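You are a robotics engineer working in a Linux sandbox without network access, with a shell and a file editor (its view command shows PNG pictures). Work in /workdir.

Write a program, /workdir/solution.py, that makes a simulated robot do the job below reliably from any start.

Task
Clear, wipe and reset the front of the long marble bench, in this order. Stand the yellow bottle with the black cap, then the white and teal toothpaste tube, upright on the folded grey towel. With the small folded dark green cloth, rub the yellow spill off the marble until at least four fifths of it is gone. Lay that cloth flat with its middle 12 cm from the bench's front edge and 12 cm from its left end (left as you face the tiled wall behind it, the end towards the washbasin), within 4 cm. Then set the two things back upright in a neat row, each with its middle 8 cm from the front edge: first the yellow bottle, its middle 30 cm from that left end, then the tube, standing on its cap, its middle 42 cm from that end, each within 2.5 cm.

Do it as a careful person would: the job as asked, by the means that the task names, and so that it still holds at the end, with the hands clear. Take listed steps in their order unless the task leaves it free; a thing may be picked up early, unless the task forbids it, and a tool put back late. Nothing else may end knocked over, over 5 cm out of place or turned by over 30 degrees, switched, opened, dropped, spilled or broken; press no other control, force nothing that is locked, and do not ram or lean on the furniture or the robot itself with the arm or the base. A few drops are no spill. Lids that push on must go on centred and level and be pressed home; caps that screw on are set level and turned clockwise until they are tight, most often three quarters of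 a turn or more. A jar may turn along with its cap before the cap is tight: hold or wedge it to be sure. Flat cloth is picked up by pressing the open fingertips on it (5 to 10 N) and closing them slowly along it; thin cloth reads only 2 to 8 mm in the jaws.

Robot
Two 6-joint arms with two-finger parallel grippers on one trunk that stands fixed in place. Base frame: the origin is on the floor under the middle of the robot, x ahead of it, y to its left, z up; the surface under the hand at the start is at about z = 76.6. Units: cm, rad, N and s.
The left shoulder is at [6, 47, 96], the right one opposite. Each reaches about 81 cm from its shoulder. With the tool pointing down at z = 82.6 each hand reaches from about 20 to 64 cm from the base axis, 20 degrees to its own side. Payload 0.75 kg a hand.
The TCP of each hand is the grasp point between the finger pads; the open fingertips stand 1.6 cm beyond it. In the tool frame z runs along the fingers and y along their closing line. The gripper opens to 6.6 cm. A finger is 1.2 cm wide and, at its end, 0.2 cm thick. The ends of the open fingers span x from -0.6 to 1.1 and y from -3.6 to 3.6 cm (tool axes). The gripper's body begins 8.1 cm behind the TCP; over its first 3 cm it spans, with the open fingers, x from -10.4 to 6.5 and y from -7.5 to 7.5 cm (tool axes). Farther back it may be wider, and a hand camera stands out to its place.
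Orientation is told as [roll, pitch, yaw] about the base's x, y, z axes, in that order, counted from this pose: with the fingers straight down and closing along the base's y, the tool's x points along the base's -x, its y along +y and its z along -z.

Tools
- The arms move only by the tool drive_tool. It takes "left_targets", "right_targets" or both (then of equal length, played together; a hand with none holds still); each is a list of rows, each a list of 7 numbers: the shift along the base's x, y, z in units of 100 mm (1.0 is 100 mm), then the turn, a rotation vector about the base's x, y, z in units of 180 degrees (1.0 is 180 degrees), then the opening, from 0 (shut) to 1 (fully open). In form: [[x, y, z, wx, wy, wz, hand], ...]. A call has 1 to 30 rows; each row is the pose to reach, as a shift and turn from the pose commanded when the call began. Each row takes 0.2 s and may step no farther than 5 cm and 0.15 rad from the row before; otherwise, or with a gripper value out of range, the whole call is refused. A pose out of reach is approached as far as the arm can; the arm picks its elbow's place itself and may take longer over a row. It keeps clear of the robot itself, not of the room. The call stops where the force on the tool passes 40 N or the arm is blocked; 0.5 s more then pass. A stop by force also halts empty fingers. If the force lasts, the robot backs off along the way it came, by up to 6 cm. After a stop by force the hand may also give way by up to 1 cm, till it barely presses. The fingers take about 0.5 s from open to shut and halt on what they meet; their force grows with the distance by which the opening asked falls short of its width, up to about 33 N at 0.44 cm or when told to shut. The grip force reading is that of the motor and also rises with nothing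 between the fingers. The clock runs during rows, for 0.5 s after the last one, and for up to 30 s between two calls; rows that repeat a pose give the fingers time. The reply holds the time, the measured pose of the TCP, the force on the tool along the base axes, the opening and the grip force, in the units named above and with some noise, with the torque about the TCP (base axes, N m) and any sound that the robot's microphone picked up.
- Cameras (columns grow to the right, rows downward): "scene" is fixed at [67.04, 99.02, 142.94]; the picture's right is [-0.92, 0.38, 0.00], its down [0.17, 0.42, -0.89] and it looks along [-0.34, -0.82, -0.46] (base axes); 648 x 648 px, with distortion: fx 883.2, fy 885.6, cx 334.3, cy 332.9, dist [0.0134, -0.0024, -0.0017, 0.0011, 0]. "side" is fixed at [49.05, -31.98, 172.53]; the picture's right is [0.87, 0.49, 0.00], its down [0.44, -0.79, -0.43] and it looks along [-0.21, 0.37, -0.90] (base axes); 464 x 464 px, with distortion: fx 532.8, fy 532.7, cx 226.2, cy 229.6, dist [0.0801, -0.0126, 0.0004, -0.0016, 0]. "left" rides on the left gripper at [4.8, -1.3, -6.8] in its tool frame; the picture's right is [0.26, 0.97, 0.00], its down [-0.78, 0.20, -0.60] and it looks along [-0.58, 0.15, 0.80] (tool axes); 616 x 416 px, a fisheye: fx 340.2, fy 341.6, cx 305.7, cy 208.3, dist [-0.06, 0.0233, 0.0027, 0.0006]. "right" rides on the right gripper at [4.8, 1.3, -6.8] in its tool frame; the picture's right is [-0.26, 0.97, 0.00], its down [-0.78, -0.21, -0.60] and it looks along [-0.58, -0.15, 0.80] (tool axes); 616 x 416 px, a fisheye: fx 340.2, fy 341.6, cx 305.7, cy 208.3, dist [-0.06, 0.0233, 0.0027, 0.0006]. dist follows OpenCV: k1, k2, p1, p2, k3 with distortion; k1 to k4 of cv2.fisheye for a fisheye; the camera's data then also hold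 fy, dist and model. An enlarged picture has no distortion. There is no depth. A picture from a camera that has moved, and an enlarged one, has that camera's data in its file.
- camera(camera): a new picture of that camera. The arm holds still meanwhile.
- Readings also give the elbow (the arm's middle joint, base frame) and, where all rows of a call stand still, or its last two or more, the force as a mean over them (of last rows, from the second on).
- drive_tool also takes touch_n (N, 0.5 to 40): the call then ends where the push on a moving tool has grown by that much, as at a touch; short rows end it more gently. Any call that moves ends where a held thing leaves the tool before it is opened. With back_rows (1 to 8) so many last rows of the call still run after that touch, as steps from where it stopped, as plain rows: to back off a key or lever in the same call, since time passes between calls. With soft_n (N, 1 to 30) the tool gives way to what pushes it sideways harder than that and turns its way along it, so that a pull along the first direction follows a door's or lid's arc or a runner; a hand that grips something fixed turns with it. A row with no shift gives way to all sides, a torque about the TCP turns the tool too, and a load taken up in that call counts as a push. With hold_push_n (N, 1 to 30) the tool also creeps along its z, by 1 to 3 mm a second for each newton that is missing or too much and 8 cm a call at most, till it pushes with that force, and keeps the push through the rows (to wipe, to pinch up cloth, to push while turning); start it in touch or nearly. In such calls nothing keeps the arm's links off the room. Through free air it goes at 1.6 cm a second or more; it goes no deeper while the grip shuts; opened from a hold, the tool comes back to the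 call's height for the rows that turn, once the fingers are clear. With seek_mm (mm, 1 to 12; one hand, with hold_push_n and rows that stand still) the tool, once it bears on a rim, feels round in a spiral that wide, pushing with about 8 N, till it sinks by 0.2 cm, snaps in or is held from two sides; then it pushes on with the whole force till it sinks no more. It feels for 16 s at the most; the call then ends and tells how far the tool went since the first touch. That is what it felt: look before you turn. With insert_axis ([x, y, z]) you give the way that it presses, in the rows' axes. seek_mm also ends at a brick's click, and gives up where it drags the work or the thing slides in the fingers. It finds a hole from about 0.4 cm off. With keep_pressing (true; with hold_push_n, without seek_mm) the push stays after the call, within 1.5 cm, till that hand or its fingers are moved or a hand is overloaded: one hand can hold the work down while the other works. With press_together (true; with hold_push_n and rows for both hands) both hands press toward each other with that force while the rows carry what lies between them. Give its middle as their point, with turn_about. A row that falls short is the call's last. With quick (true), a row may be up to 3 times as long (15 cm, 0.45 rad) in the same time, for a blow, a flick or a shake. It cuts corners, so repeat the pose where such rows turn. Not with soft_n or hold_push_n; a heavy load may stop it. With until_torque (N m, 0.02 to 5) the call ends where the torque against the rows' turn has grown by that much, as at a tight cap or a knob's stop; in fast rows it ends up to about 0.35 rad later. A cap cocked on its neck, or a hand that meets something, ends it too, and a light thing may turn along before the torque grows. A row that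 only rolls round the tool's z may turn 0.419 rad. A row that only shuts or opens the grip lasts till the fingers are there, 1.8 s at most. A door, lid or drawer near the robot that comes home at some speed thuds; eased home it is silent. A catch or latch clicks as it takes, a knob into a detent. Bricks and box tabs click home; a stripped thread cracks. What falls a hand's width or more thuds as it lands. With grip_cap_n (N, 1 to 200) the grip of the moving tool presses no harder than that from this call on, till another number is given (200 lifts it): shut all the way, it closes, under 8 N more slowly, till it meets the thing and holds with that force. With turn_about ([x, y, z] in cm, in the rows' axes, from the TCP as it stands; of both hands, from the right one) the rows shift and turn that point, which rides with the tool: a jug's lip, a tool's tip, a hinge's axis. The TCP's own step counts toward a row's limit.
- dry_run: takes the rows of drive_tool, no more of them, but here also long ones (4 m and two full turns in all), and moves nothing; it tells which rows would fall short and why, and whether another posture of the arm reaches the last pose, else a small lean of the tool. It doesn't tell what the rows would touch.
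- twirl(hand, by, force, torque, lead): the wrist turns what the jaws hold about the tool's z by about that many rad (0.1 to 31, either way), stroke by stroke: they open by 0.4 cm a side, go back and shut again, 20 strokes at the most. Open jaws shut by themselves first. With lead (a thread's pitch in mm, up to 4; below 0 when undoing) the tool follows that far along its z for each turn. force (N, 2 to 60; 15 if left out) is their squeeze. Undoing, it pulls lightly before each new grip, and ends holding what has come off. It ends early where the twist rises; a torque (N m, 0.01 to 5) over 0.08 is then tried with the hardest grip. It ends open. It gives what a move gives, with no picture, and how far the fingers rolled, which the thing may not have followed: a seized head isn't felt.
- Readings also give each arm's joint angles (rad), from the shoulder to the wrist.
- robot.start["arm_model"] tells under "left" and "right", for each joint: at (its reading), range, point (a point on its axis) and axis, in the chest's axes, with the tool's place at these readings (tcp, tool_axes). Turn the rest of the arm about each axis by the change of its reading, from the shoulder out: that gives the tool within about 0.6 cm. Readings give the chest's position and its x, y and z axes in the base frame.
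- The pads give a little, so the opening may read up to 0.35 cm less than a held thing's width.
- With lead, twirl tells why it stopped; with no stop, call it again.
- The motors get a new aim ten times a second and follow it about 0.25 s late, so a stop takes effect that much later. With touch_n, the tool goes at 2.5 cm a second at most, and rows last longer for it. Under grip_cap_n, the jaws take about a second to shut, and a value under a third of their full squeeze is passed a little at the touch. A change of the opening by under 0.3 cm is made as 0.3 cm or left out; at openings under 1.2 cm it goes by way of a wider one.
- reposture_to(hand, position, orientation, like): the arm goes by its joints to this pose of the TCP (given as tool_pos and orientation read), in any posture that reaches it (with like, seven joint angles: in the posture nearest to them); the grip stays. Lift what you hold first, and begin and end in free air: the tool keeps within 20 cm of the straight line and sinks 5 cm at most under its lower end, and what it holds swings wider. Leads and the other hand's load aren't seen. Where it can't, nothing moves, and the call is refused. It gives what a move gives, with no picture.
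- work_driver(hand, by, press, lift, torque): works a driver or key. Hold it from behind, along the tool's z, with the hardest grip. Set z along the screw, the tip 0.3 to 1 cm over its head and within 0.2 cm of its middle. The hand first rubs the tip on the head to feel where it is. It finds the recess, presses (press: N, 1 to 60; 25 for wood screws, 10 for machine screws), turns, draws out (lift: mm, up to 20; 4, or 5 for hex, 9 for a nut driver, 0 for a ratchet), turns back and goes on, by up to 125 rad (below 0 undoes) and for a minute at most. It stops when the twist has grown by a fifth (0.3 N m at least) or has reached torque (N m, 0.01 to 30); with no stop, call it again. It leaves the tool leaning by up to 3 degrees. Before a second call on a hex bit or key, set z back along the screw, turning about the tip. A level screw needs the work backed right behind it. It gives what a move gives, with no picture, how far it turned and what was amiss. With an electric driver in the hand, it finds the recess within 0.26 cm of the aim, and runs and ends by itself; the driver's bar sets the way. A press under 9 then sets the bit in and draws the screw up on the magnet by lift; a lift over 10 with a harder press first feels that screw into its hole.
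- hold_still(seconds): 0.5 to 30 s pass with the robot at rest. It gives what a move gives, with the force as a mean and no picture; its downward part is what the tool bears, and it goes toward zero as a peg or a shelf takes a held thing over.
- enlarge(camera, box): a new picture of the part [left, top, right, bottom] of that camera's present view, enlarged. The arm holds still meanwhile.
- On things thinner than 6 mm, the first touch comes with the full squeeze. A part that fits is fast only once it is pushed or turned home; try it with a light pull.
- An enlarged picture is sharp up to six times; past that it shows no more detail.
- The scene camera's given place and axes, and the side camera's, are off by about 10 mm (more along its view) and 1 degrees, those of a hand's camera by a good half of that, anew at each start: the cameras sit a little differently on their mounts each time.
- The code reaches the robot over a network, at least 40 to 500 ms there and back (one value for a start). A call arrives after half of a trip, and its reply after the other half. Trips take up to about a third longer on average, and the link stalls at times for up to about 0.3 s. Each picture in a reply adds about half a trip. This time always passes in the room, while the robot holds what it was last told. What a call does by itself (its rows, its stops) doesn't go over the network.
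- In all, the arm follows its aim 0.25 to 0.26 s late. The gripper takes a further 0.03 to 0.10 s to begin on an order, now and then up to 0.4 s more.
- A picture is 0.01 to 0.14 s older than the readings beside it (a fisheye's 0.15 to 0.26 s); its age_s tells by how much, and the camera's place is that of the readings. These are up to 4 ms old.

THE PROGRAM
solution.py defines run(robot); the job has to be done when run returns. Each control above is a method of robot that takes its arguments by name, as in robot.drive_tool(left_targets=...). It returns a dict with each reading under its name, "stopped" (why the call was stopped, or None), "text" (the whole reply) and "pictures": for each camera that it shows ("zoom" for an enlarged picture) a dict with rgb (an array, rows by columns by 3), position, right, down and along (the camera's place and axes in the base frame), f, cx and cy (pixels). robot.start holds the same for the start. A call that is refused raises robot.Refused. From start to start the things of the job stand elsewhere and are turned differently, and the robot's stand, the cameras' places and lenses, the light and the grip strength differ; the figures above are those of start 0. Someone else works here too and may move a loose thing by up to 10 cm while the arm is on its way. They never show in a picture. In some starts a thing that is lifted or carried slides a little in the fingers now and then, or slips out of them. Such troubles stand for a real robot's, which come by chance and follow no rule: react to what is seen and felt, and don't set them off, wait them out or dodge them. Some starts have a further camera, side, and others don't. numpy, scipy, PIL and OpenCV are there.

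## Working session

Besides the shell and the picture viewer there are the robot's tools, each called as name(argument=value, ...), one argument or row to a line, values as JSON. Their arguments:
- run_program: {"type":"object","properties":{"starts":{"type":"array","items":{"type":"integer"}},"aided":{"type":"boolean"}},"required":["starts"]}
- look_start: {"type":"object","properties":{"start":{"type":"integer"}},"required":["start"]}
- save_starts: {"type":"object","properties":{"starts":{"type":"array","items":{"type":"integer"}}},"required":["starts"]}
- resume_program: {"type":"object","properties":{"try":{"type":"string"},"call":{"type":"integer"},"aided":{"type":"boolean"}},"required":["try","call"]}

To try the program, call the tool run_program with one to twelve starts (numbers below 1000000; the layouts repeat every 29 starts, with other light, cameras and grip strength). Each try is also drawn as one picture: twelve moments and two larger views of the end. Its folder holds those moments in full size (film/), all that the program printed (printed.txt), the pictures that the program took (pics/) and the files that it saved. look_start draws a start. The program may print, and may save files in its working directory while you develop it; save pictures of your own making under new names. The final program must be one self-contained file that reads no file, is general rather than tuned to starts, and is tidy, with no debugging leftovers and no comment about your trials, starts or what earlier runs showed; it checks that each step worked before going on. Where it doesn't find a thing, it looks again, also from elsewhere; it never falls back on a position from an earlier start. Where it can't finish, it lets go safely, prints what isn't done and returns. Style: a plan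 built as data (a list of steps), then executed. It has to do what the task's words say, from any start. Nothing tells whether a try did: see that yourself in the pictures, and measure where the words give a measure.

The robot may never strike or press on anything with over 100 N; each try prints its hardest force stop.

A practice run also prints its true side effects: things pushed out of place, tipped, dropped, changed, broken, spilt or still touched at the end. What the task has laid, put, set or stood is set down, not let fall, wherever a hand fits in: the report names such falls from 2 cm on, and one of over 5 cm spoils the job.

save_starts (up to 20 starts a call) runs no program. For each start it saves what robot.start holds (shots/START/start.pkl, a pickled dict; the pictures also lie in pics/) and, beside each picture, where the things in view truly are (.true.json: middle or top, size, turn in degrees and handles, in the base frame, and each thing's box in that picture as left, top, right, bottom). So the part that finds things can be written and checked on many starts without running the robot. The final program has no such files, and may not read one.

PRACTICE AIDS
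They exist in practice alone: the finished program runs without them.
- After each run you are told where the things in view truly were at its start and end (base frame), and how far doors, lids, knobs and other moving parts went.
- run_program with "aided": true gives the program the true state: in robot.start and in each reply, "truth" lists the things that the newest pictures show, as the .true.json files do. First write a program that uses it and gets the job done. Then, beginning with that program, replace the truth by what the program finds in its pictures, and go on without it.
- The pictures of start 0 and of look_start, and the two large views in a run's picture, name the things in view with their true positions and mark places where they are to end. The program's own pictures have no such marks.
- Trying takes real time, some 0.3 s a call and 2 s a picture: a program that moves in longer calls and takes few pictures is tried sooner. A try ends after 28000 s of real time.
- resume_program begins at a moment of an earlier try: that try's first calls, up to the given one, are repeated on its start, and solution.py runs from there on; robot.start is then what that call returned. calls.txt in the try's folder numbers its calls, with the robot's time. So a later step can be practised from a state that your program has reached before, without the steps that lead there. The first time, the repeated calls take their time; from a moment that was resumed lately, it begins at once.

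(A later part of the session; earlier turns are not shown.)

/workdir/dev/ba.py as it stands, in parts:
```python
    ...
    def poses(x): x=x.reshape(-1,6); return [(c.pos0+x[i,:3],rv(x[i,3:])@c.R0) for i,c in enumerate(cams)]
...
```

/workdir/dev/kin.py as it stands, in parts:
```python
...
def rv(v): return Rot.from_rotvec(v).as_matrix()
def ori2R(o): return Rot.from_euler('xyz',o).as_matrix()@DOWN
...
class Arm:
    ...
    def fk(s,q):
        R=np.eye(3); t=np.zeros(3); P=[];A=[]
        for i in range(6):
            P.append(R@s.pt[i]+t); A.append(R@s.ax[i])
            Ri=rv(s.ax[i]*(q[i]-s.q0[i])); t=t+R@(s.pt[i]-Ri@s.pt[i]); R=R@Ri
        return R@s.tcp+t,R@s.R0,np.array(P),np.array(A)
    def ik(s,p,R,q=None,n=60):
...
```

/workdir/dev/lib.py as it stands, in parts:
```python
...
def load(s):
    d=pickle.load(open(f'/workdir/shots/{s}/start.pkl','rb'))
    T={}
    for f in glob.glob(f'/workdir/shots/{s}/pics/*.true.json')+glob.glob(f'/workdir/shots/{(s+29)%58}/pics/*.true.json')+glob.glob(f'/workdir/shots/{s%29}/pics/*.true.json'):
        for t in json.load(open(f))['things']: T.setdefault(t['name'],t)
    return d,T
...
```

```bash
cd /workdir; cat > dev/lag2.py <<'E'
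import sys; sys.path.insert(0,'/workdir/dev')
from lib import *; from kin import *
np.set_printoptions(precision=2,suppress=True,linewidth=190)
log=pickle.load(open(sys.argv[1]+'/log.pkl','rb')); st=log[0][2]
for h in('left','right'):
    a=Arm(st,h); p=np.array(st[h+'_tool_pos']); R=ori2R(st[h+'_orientation']); qp=a.q0; Ls=[];Ts=[]
    for n,k,o in log[1:]:
        if n=='drive_tool' and h+'_targets' in k:
            r=np.array(k[h+'_targets'][-1]); p=p+r[:3]*10; R=rv(r[3:6]*np.pi)@R
            q=np.array(o[h+'_joint angles'])[J]; pf,Rf,P,A=a.fk(q); qc,e=a.ik(p,R,q)
            t=np.cross(A,pf-P)@np.array(o[h+'_wrist_force'])/100+A@np.array(o[h+'_wrist_torque'])
            if len(sys.argv)<3: print(h[0],'dq',q-qp,'lag',np.degrees(q-qc),'tau',t)
            qp=q; Ls.append(np.degrees(q-qc)); Ts.append(t)
    Ls=np.array(Ls);Ts=np.array(Ts)
    for i in range(6):
        k=np.polyfit(Ts[:,i],Ls[:,i],1); print(h,i,k,'res',np.std(Ls[:,i]-np.polyval(k,Ts[:,i])).round(2),'lagstd',Ls[:,i].std().round(2))
E
python3 dev/lag2.py runs/003_start0
```

```text
l dq [-0.02 -0.03  0.06  0.   -0.02 -0.02] lag [ 0.11  1.2  -0.34  0.01  0.18  0.2 ] tau [ 0.5  -0.41 -4.72  0.21 -2.89  0.08]
l dq [-0.22 -0.28  0.29  0.16  0.16 -0.17] lag [ 0.09  0.82 -0.69 -0.13 -0.05  0.13] tau [-0.05  0.36 -3.72  0.33 -2.84  0.09]
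l dq [-0.02  0.    0.25 -0.15 -0.44 -0.69] lag [-0.56 -0.16 -0.55  0.88  1.08 -0.41] tau [ 0.27 -0.89 -2.31  0.35 -0.39  0.06]
l dq [ 0.01 -0.07  0.32 -0.02 -0.85  0.01] lag [-0.77  0.22 -0.24  1.99  1.04 -2.23] tau [-0.66 -0.26 -3.52 -0.16 -1.59  0.05]
l dq [ 0.32  0.05 -0.17 -0.01  0.08  0.01] lag [-0.42 -1.05  0.78  1.13  0.04 -1.13] tau [-0.94  1.09  4.71 -0.23  2.16  0.04]
l dq [-0.3   0.04 -0.29 -0.    0.89  1.41] lag [ 0.71 -0.76  0.26 -0.77  0.04  0.31] tau [0.46 0.57 3.98 0.27 1.79 0.02]
l dq [ 0.2   0.23 -0.24  0.02  0.03 -1.38] lag [-0.6  -0.51  0.24  0.82  0.27  0.02] tau [-0.57  0.45  2.68 -0.4   1.62  0.04]
l dq [-0.21 -0.19  0.09 -0.01  0.1   0.56] lag [-0.1   0.83 -0.6   0.34  0.14 -0.43] tau [ 0.37 -0.26 -4.    0.17 -2.88 -0.04]
l dq [-0.42 -0.25  0.2   0.01  0.03 -0.39] lag [-0.48  0.58 -0.87  0.3   0.26 -0.09] tau [ 0.36  0.14 -3.63  0.26 -2.7   0.04]
left 0 [ 0.49 -0.21] res 0.36 lagstd 0.44
left 1 [-0.75  0.2 ] res 0.61 lagstd 0.74
left 2 [ 0.13 -0.07] res 0.22 lagstd 0.51
left 3 [-1.84  0.67] res 0.59 lagstd 0.76
left 4 [-0.01  0.33] res 0.4 lagstd 0.4
left 5 [ 1.43 -0.46] res 0.76 lagstd 0.77
r dq [-0.41 -0.6   0.74  0.01 -0.14 -0.4 ] lag [-0.29  0.75 -1.16  0.37  0.51 -0.18] tau [ 0.3  -0.37 -4.71  0.08 -3.1   0.04]
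r dq [ 0.06  0.17 -0.23  0.11  0.17  0.08] lag [-0.61 -0.88  0.05  0.21  0.08 -0.2 ] tau [ 0.23  1.68  5.16 -0.36  1.84  0.01]
r dq [ 0.33  0.39 -0.51 -0.11  0.02  0.29] lag [-0.16 -0.67  0.31  0.11  0.01 -0.41] tau [-0.36  2.86  6.6  -0.02  4.08 -0.03]
r dq [-0.29 -0.37  0.9   0.   -0.52 -1.02] lag [-0.4   0.58 -0.69  0.79  1.2  -0.32] tau [ 0.03 -0.6  -4.76 -0.09 -2.66 -0.02]
r dq [-0.09 -0.27  0.38  0.01 -0.74 -0.03] lag [-0.93  0.27 -0.82  2.69  1.9  -3.02] tau [ 0.13 -0.4  -4.61  0.04 -2.2  -0.03]
r dq [ 0.35  0.41 -0.5  -0.01  0.07  0.02] lag [-0.78 -0.98  1.03  2.39  0.25 -2.31] tau [-0.33  1.8   6.04 -0.17  2.94 -0.04]
r dq [ 0.12  0.53 -0.81 -0.01  0.3   0.01] lag [-0.47 -0.5   0.91  1.43  0.14 -0.93] tau [-0.69  3.52  7.56 -0.17  5.17 -0.  ]
r dq [-0.04 -0.14  0.09 -0.17  0.6   1.06] lag [ 0.2   0.97  0.72 -0.3  -0.92 -0.36] tau [ 0.89 -0.47 -5.22 -0.14 -4.92 -0.05]
r dq [-0.18 -0.29  0.23  0.21  0.16 -1.64] lag [-0.5   2.1  -1.82  1.03  1.65 -0.18] tau [ 0.22 -0.44 -4.73  0.08 -3.86  0.06]
r dq [-0.1  -0.31  0.25 -0.06  0.03  1.36] lag [-0.04  0.75 -1.09  0.34  0.21 -0.26] tau [ 0.27 -0.4  -4.28  0.13 -3.03 -0.09]
right 0 [ 0.35 -0.42] res 0.29 lagstd 0.32
right 1 [-0.49  0.59] res 0.58 lagstd 0.93
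right 2 [ 0.12 -0.22] res 0.66 lagstd 0.94
right 3 [0.4  0.93] res 0.94 lagstd 0.94
right 4 [-0.06  0.47] res 0.78 lagstd 0.8
right 5 [ 6.43 -0.72] res 0.92 lagstd 0.96
```

```bash
mkdir -p /workdir/src; cd /workdir; cat > src/a_head.py <<'E'
"""Clear, wipe and reset the front of the marble bench.

Units are cm, rad and N, in the robot's base frame. The arms' readings are off by
several degrees, so both hand cameras first survey the bench, and the veins of the
marble give each arm's joint offsets. All poses below are true poses.
"""
import cv2
import numpy as np
from scipy.optimize import least_squares, minimize
from scipy.spatial.transform import Rotation

TOP = 76.6                      # height of the marble
UP = np.array([0.0, 0.0, 1.0])
FINGERS_DOWN = np.diag([-1.0, 1.0, -1.0])
HANDS = ("left", "right")


# ---------------------------------------------------------------- geometry

def turn(vector):
    """Rotation matrix of a rotation vector."""
    return cv2.Rodrigues(np.asarray(vector, float))[0]


def turn_between(start, end):
    """Rotation vector, in base axes, that takes one orientation to another."""
    return Rotation.from_matrix(end @ start.T).as_rotvec()


def squared_up(axes):
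    u, _, vt = np.linalg.svd(np.array(axes, float).T)
    return u @ vt


def tool_axes(heading, lean):
    """The fingers point down and lean towards the heading; they close level."""
    return turn(heading * UP) @ turn([0.0, -lean, 0.0]) @ FINGERS_DOWN


def at_height(xy, z):
    xy = np.asarray(xy, float)[..., :2]
    return np.concatenate([xy, np.full(xy.shape[:-1] + (1,), z)], -1)


def along(heading):
    return np.array([np.cos(heading), np.sin(heading), 0.0])


def wrap(angle, period=2 * np.pi):
    return (angle + period / 2) % period - period / 2


def blur(image, sigma):
    return cv2.GaussianBlur(image, (0, 0), sigma)


class Arm:
    """Kinematics of one arm, with the offsets of its joints and of its camera."""

    JOINTS = [0, 1, 3, 4, 5, 6]

    def __init__(self, start, hand):
        model, chest = start["arm_model"][hand], np.array(start["chest position"])
        self.hand = hand
        self.home = np.array(model["at"])[self.JOINTS]
        self.limits = np.array(model["range"])[self.JOINTS]
        self.points = np.array(model["point"])[self.JOINTS] + chest
        self.axes = np.array(model["axis"])[self.JOINTS]
        self.axes /= np.linalg.norm(self.axes, axis=1, keepdims=True)
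        self.tcp, self.tool = np.array(model["tcp"]) + chest, squared_up(model["tool_axes"])
        self.shoulder = self.points[1]
        picture = start["pictures"][hand]
        place, axes = self.read_pose(start)
        self.mount = ((picture["position"] - place) @ axes,
                      axes.T @ squared_up([picture[k] for k in ("right", "down", "along")]))
        self.errors = np.zeros(12)      # six joints, the camera's shift, the camera's turn

    def read_pose(self, reading):
        turned = Rotation.from_euler("xyz", reading[self.hand + "_orientation"]).as_matrix()
        return np.array(reading[self.hand + "_tool_pos"]), turned @ FINGERS_DOWN

    def read_joints(self, reading):
        return np.array(reading[self.hand + "_joint angles"])[self.JOINTS]

    def chain(self, joints):
        """TCP, tool axes, and a point and the axis of each joint."""
        rotation, shift, points, axes = np.eye(3), np.zeros(3), [], []
        for point, axis, angle in zip(self.points, self.axes, joints - self.home):
            points.append(rotation @ point + shift)
            axes.append(rotation @ axis)
            rotation = rotation @ turn(axis * angle)
            shift = points[-1] - rotation @ point
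        return rotation @ self.tcp + shift, rotation @ self.tool, np.array(points), np.array(axes)

    def true_pose(self, joints):
        return self.chain(joints + self.errors[:6])[:2]

    def camera_pose(self, joints, errors=None):
        errors = self.errors if errors is None else errors
        place, axes = self.chain(joints + errors[:6])[:2]
        return place + axes @ (self.mount[0] + errors[6:9]), axes @ turn(errors[9:]) @ self.mount[1]

    def solve(self, place, axes, seed):
        """Joint readings at which the tool truly has this pose; None if out of reach."""
        joints = np.array(seed, float)
        for _ in range(50):
            now, now_axes, points, joint_axes = self.chain(joints + self.errors[:6])
            miss = np.r_[place - now, 20 * cv2.Rodrigues(axes @ now_axes.T)[0].ravel()]
            if np.linalg.norm(miss) < 0.02:
                return joints
            jacobian = np.vstack([np.cross(joint_axes, now - points).T, 20 * joint_axes.T])
            step = jacobian.T @ np.linalg.solve(jacobian @ jacobian.T + 0.5 * np.eye(6), miss)
            joints = np.clip(joints + step * min(1.0, 0.4 / np.abs(step).max()), *self.limits.T)
        return None

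    def heading_to(self, place):
        return np.arctan2(place[1] - self.shoulder[1], place[0] - self.shoulder[0])


class View:
    """A picture and the camera that took it."""

    def __init__(self, picture, arm=None, joints=None):
        self.rgb, self.arm, self.joints = picture["rgb"], arm, joints
        self.focal = np.array([picture["f"], picture.get("fy", picture["f"])])
        self.centre = np.array([picture["cx"], picture["cy"]])
        self.dist = np.asarray(picture.get("dist", np.zeros(4)), float)
        self.update_pose()
        self._measure_colours()

    def update_pose(self):
        self.place, self.axes = self.arm.camera_pose(self.joints)

    def _bend(self, angle):
        k, square = self.dist, angle * angle
        return 1 + square * (k[0] + square * (k[1] + square * (k[2] + square * k[3])))

    def project(self, points):
        local = (np.asarray(points, float) - self.place) @ self.axes
        radius = np.hypot(local[..., 0], local[..., 1]) + 1e-9
        angle = np.arctan2(radius, local[..., 2])
        return local[..., :2] * (angle * self._bend(angle) / radius)[..., None] * self.focal + self.centre

    def local_rays(self, pixels):
        flat = (np.asarray(pixels, float) - self.centre) / self.focal
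        bent = np.linalg.norm(flat, axis=-1) + 1e-9
        angle = bent
        for _ in range(5):
            angle = bent / self._bend(angle)
        return np.concatenate([flat * (np.sin(angle) / bent)[..., None], np.cos(angle)[..., None]], -1)

    def on_level(self, pixels, z):
        rays = self.local_rays(pixels) @ self.axes.T
        return self.place + rays * ((z - self.place[2]) / np.minimum(rays[..., 2], -1e-3))[..., None]

    def sample(self, image, points, outside=0.0):
        """Values of an image of this view's size where these points are seen."""
        pixels = self.project(points).astype(np.float32)
        grid = pixels.reshape(-1, pixels.shape[-2], 2) if pixels.ndim > 2 else pixels[None]
        values = cv2.remap(image, grid[..., 0], grid[..., 1], cv2.INTER_LINEAR, borderValue=outside)
        return values.reshape(pixels.shape[:-1])

    def _measure_colours(self):
        """Logarithmic brightness, redness and yellowness, all counted from the marble's."""
        height, width = self.rgb.shape[:2]
        pixels = np.stack(np.meshgrid(np.arange(width), np.arange(height)), -1)
        ground = self.on_level(pixels, TOP)
        logs = np.log(blur(self.rgb.astype(np.float32), 0.7) + 4)
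        light = logs.mean(2)
        red, yellow = logs[..., 0] - logs[..., 1], logs[..., :2].mean(2) - logs[..., 2]
        bench = (np.abs(ground[..., 0] - 46) < 17) & (np.abs(ground[..., 1] + 20) < 50)
        if bench.sum() < 2000:
            bench = np.ones_like(bench)
        level = np.percentile(light[bench], 80)
        bright = bench & (light > level - 0.2)
        self.light = light - level
        self.red, self.yellow = red - np.median(red[bright]), yellow - np.median(yellow[bright])
        self.steep = np.linalg.norm(ground - self.place, axis=-1) < 3.3 * (self.place[2] - TOP)


# ------------------------------------------------------------- calibration

CELL = 0.2
CORNER = np.array([14.0, -70.0])
GRID = at_height(CORNER + CELL * np.stack(np.mgrid[:320, :610], -1), TOP)
ERROR_SPREAD = np.array([0.05, 0.03, 0.03, 0.07, 0.05, 0.06] + [0.4] * 3 + [0.01] * 3)


def veins(view):
    """The bare marble's pattern as seen from straight above, and where it is seen."""
    slope = np.hypot(cv2.Sobel(view.light, cv2.CV_32F, 1, 0), cv2.Sobel(view.light, cv2.CV_32F, 0, 1)) / 8
    other = ((np.hypot(blur(view.red, 1.2), blur(view.yellow, 1.2)) > 0.05) | (view.light < -0.45)
             | (slope > 0.045) | ~view.steep | (view.rgb.min(2) > 252))
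    bare = 1 - cv2.dilate(other.astype(np.float32), np.ones((5, 5), np.uint8))
    seen = (view.sample(bare, GRID) > 0.99).astype(np.float32)
    light = view.sample(view.light, GRID) * seen

    def mean(image, sigma):
        return blur(image, sigma) / (blur(seen, sigma) + 1e-6)

    pattern = (mean(light, 1) - mean(light, 4)) * seen
    return np.clip(pattern / np.sqrt(mean(pattern ** 2, 10) + 1e-5), -2.5, 2.5), seen


def match_veins(first, second, half, search):
    """Places on the marble where patches of one pattern lie, and where the other has them."""
    size, reach = 2 * half + 1, half + search
    shared = (cv2.blur(first[1], (size, size)) > 0.6) & (cv2.blur(second[1], (size, size)) > 0.4)
    padded, found = np.pad(second[0], reach), []
    for i, j in half + 12 * np.argwhere(shared[half:-half:12, half:-half:12]):
        patch, mask = (image[i - half:i + half + 1, j - half:j + half + 1] for image in first)
        window = padded[i:i + 2 * reach + 1, j:j + 2 * reach + 1]
        energy = cv2.matchTemplate(window ** 2, mask, cv2.TM_CCORR).clip(0) + 40
        score = cv2.matchTemplate(window, patch, cv2.TM_CCORR) / np.sqrt(energy * (patch ** 2).sum() + 1e-6)
        u, v = np.unravel_index(score.argmax(), score.shape)
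        if score[u, v] > 0.4 and min(u, v) > 0 and max(u, v) < 2 * search:
            du, dv = ((a - c) / (2 * (a - 2 * b + c) - 1e-9)
                      for a, b, c in (score[u - 1:u + 2, v], score[u, v - 1:v + 2]))
            found.append((i, j, i + u + du - search, j + v + dv - search))
    found = np.reshape(found, (-1, 2, 2)) * CELL + CORNER
    if len(found) < 10:
        return found[:0]
    fit, agree = cv2.estimateAffine2D(found[:, 0].copy(), found[:, 1].copy(), ransacReprojThreshold=0.5)
    if fit is None or agree.sum() < max(10, 0.55 * len(found)):
        return found[:0]
    return found[agree.ravel() > 0]


def calibrate(arms, views):
    """Fit the arms' errors so that all views agree on the marble.

    Returns the remaining disagreement in cm and the count of matches across the two hands.
    """
    def misses(errors):
        errors = dict(zip(HANDS, errors.reshape(2, -1) * ERROR_SPREAD))
        places, axes = map(np.array, zip(*(v.arm.camera_pose(v.joints, errors[v.arm.hand]) for v in views)))
        directions = np.einsum("npij,npj->npi", axes[owners], rays)
        origins = places[owners]
        hits = origins[..., :2] + directions[..., :2] * ((TOP - origins[..., 2]) / directions[..., 2])[..., None]
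        return hits[:, 0] - hits[:, 1]

    def residuals(errors):
        scaled = misses(errors) / 0.15
        return np.r_[0.4 * (scaled / (1 + (scaled ** 2).sum(1, keepdims=True)) ** 0.3).ravel(), errors]

    errors = np.concatenate([arms[hand].errors / ERROR_SPREAD for hand in HANDS])
    for half, search in ((16, 45), (16, 30), (12, 6)):
        patterns = [veins(view) for view in views]
        owners, rays = [], []
        for a, b in zip(*np.triu_indices(len(views), 1)):
            found = at_height(match_veins(patterns[a], patterns[b], half, search), TOP)
            found = found[::1 + len(found) // 40]
            owners += [(a, b)] * len(found)
            rays.append(np.stack([views[k].local_rays(views[k].project(found[:, n]))
                                  for n, k in enumerate((a, b))], 1))
        if len(owners) < 50:
            return np.inf, 0
        owners, rays = np.array(owners), np.concatenate(rays)
        errors = least_squares(residuals, errors, max_nfev=25).x
        for hand, fitted in zip(HANDS, errors.reshape(2, -1)):
            arms[hand].errors = fitted * ERROR_SPREAD
        for view in views:
            view.update_pose()
    across = sum(views[a].arm is not views[b].arm for a, b in owners)
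    return np.median(np.linalg.norm(misses(errors), axis=1)), across

E
cat > src/dbg.py <<'E'

import pickle
class Log:
    def __init__(s,robot):
        s._r=robot; s.log=[('start',{},robot.start)]; s.start=robot.start; s.Refused=robot.Refused; s.notes=[]
    def __getattr__(s,name):
        f=getattr(s._r,name)
        def g(**k):
            out=f(**k); s.log.append((name,k,out)); return out
        return g
    def save(s,**extra): pickle.dump(s.log,open('log.pkl','wb')); pickle.dump(extra,open('extra.pkl','wb'))
E
cat > src/x_mover.py <<'E'
np.set_printoptions(precision=2,suppress=True,linewidth=190)
class Mover:
    def __init__(s,robot):
        s.robot=robot; s.reading=robot.start; s.arms={h:Arm(robot.start,h) for h in HANDS}; s.opening={h:1.0 for h in HANDS}
    def joints(s,h): return s.arms[h].read_joints(s.reading)
    def pose(s,h): return s.arms[h].true_pose(s.joints(h))
    def drive(s,h,rows,**k):
        s.reading=s.robot.drive_tool(**{h+'_targets':rows},**k); return s.reading['stopped']
    def step(s,h,p,R,speed=3.0,rest=1,**k):
        a=s.arms[h]; q=a.solve(np.array(p,float),R,s.joints(h))
        if q is None: raise RuntimeError(f'unreachable {p}')
        p1,R1=a.chain(q)[:2]; p0,R0=a.chain(s.joints(h))[:2]
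        d=p1-p0; w=turn_between(R0,R1)
        n=int(min(29,max(1,np.ceil(np.linalg.norm(d)/speed),np.ceil(np.linalg.norm(w)/0.12))))
        rows=[[*(d*k/n/10),*(w*k/n/np.pi),s.opening[h]] for k in range(1,n+1)]
        return s.drive(h,rows+rows[-1:]*rest,**k)
    def err(s,h,p,R):
        p1,R1=s.pose(h); return p1-p,np.degrees(turn_between(R,R1))
    def go(s,h,p,R,speed=3.0,tries=0,say=True):
        for i in range(tries+1):
            st=s.step(h,p,R,speed); e,w=s.err(h,p,R)
            if say: print(h[0],i,s.reading['t'],np.array(p),'err',e,w,'F',s.reading[h+'_wrist_force'],st or '')
            if np.linalg.norm(e)<0.15 and np.linalg.norm(w)<0.7: break
    def look(s,h):
        o=s.robot.camera(camera=h); s.out=o
        return View(o['pictures'][h],s.arms[h],s.joints(h))
    def grip(s,h,g,n=3,**k):
        s.opening[h]=g; st=s.drive(h,[[0]*6+[g]]*n,**k); print('grip',h,g,s.reading[h+'_width'],s.reading[h+'_grasp_force'],st)
    def first(s): return [View(s.robot.start['pictures'][h],s.arms[h],s.joints(h)) for h in HANDS]
E
cat > src/e2.py <<'E'
SURVEY={'right':[((28,-32,112),0.0,-10),((30,-30,102),0.9,10),((32,-14,102),0.9,30),((32,-2,103),1.2,20),((36,-15,106),1.9,0),((30,-12,108),-0.3,0),((42,-25,103),1.2,-10),((26,-20,102),0.3,20),((30,-18,110),0.9,-10),((28,-38,108),0.5,0)],
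 'left':[((26,30,112),0.0,-10),((30,24,103),-0.9,10),((32,14,102),-0.9,30),((32,2,103),-1.2,20),((38,24,106),-1.9,0),((30,10,108),0.3,0),((42,25,103),-1.2,-10),((26,20,102),-0.3,20),((30,18,110),-0.9,-10),((28,36,108),-0.5,0)]}
def run(robot):
    robot=Log(robot); M=Mover(robot)
    try:
        views=M.first()
        M.go('left',(28,38,110),tool_axes(-0.5,0))
        for h in ('right','left'):
            for p,az,lean in SURVEY[h]:
                M.go(h,p,tool_axes(az,np.radians(lean)),tries=3 if h=='right' else 0); views.append(M.look(h))
        print(calibrate(M.arms,views))
        for h in HANDS: print(h,M.arms[h].errors*([57.3]*6+[1]*3+[57.3]*3))
    finally: robot.save()
E
cat src/a_head.py src/dbg.py src/x_mover.py src/e2.py > solution.py; python3 - <<'E'
import sys,pickle,time; sys.path.insert(0,'/workdir')
from solution import *
log=pickle.load(open('/workdir/runs/003_start0/log.pkl','rb')); st=log[0][2]
arms={h:Arm(st,h) for h in HANDS}; views=[]
for n,k,o in log:
    if 'left_tool_pos' in o: last=o
    for h,p in o.get('pictures',{}).items():
        if h in HANDS: views.append(View(p,arms[h],arms[h].read_joints(last)))
print(log[3][2].keys())
t=time.time(); print(calibrate(arms,views),time.time()-t)
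for h in HANDS: print(h,arms[h].errors*([57.3]*6+[1]*3+[57.3]*3))
for h in HANDS:
    q=arms[h].home
    for p,az,lean in SURVEY[h]:
        q=arms[h].solve(np.array(p,float),tool_axes(az,np.radians(lean)),q); print(h,p,q)
E
```

```text
dict_keys(['stopped', 'text', 'taken', 'truth', 'pictures'])
(np.float64(0.16217409974346475), 2908) 23.335028648376465
left [-2.47 -0.67  0.57  5.48 -1.18 -4.56  0.09  0.52 -0.25  0.18 -0.07  0.03]
right [-0.89 -0.25 -0.17  4.25 -2.28 -0.71 -0.22 -0.22  0.58 -0.67  0.29  0.01]
left (26, 30, 112) [ 0.67 -0.2   1.61  0.01  1.9   0.73]
left (30, 24, 103) [ 0.79 -0.18  1.89 -0.07  1.29 -0.08]
left (32, 14, 102) [ 0.95 -0.09  1.9  -0.1   0.83  0.08]
left (32, 2, 103) [ 1.07  0.34  1.26 -0.03  1.22 -0.11]
left (38, 24, 106) [ 0.67  0.13  1.41 -0.1   1.62 -1.2 ]
left (30, 10, 108) [ 1.04  0.31  1.09 -0.09  1.76  1.37]
left (42, 25, 103) [ 0.64  0.33  1.24 -0.2   1.74 -0.53]
left (26, 20, 102) [ 1.12 -0.22  1.99 -0.36  1.16  0.94]
left (30, 18, 110) [ 0.92  0.2   1.19 -0.1   1.95  0.06]
left (28, 36, 108) [ 0.51 -0.36  1.87 -0.1   1.65  0.04]
right (28, -32, 112) [ 0.55 -0.19  1.6   0.02  1.93  0.57]
right (30, -30, 102) [ 0.6  -0.31  2.04 -0.02  1.29 -0.32]
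right (32, -14, 102) [ 0.92 -0.1   1.92 -0.08  0.85  0.02]
right (32, -2, 103) [ 1.04  0.33  1.27 -0.01  1.24 -0.18]
right (36, -15, 106) [ 0.83  0.28  1.2  -0.07  1.7  -1.07]
right (30, -12, 108) [ 0.99  0.24  1.2  -0.07  1.75  1.28]
right (42, -25, 103) [ 0.61  0.32  1.26 -0.17  1.76 -0.6 ]
right (26, -20, 102) [ 1.09 -0.23  2.   -0.34  1.18  0.87]
right (30, -18, 110) [ 0.9   0.2   1.2  -0.08  1.97 -0.01]
right (28, -38, 108) [ 0.4  -0.39  1.91 -0.07  1.68 -0.1 ]
```

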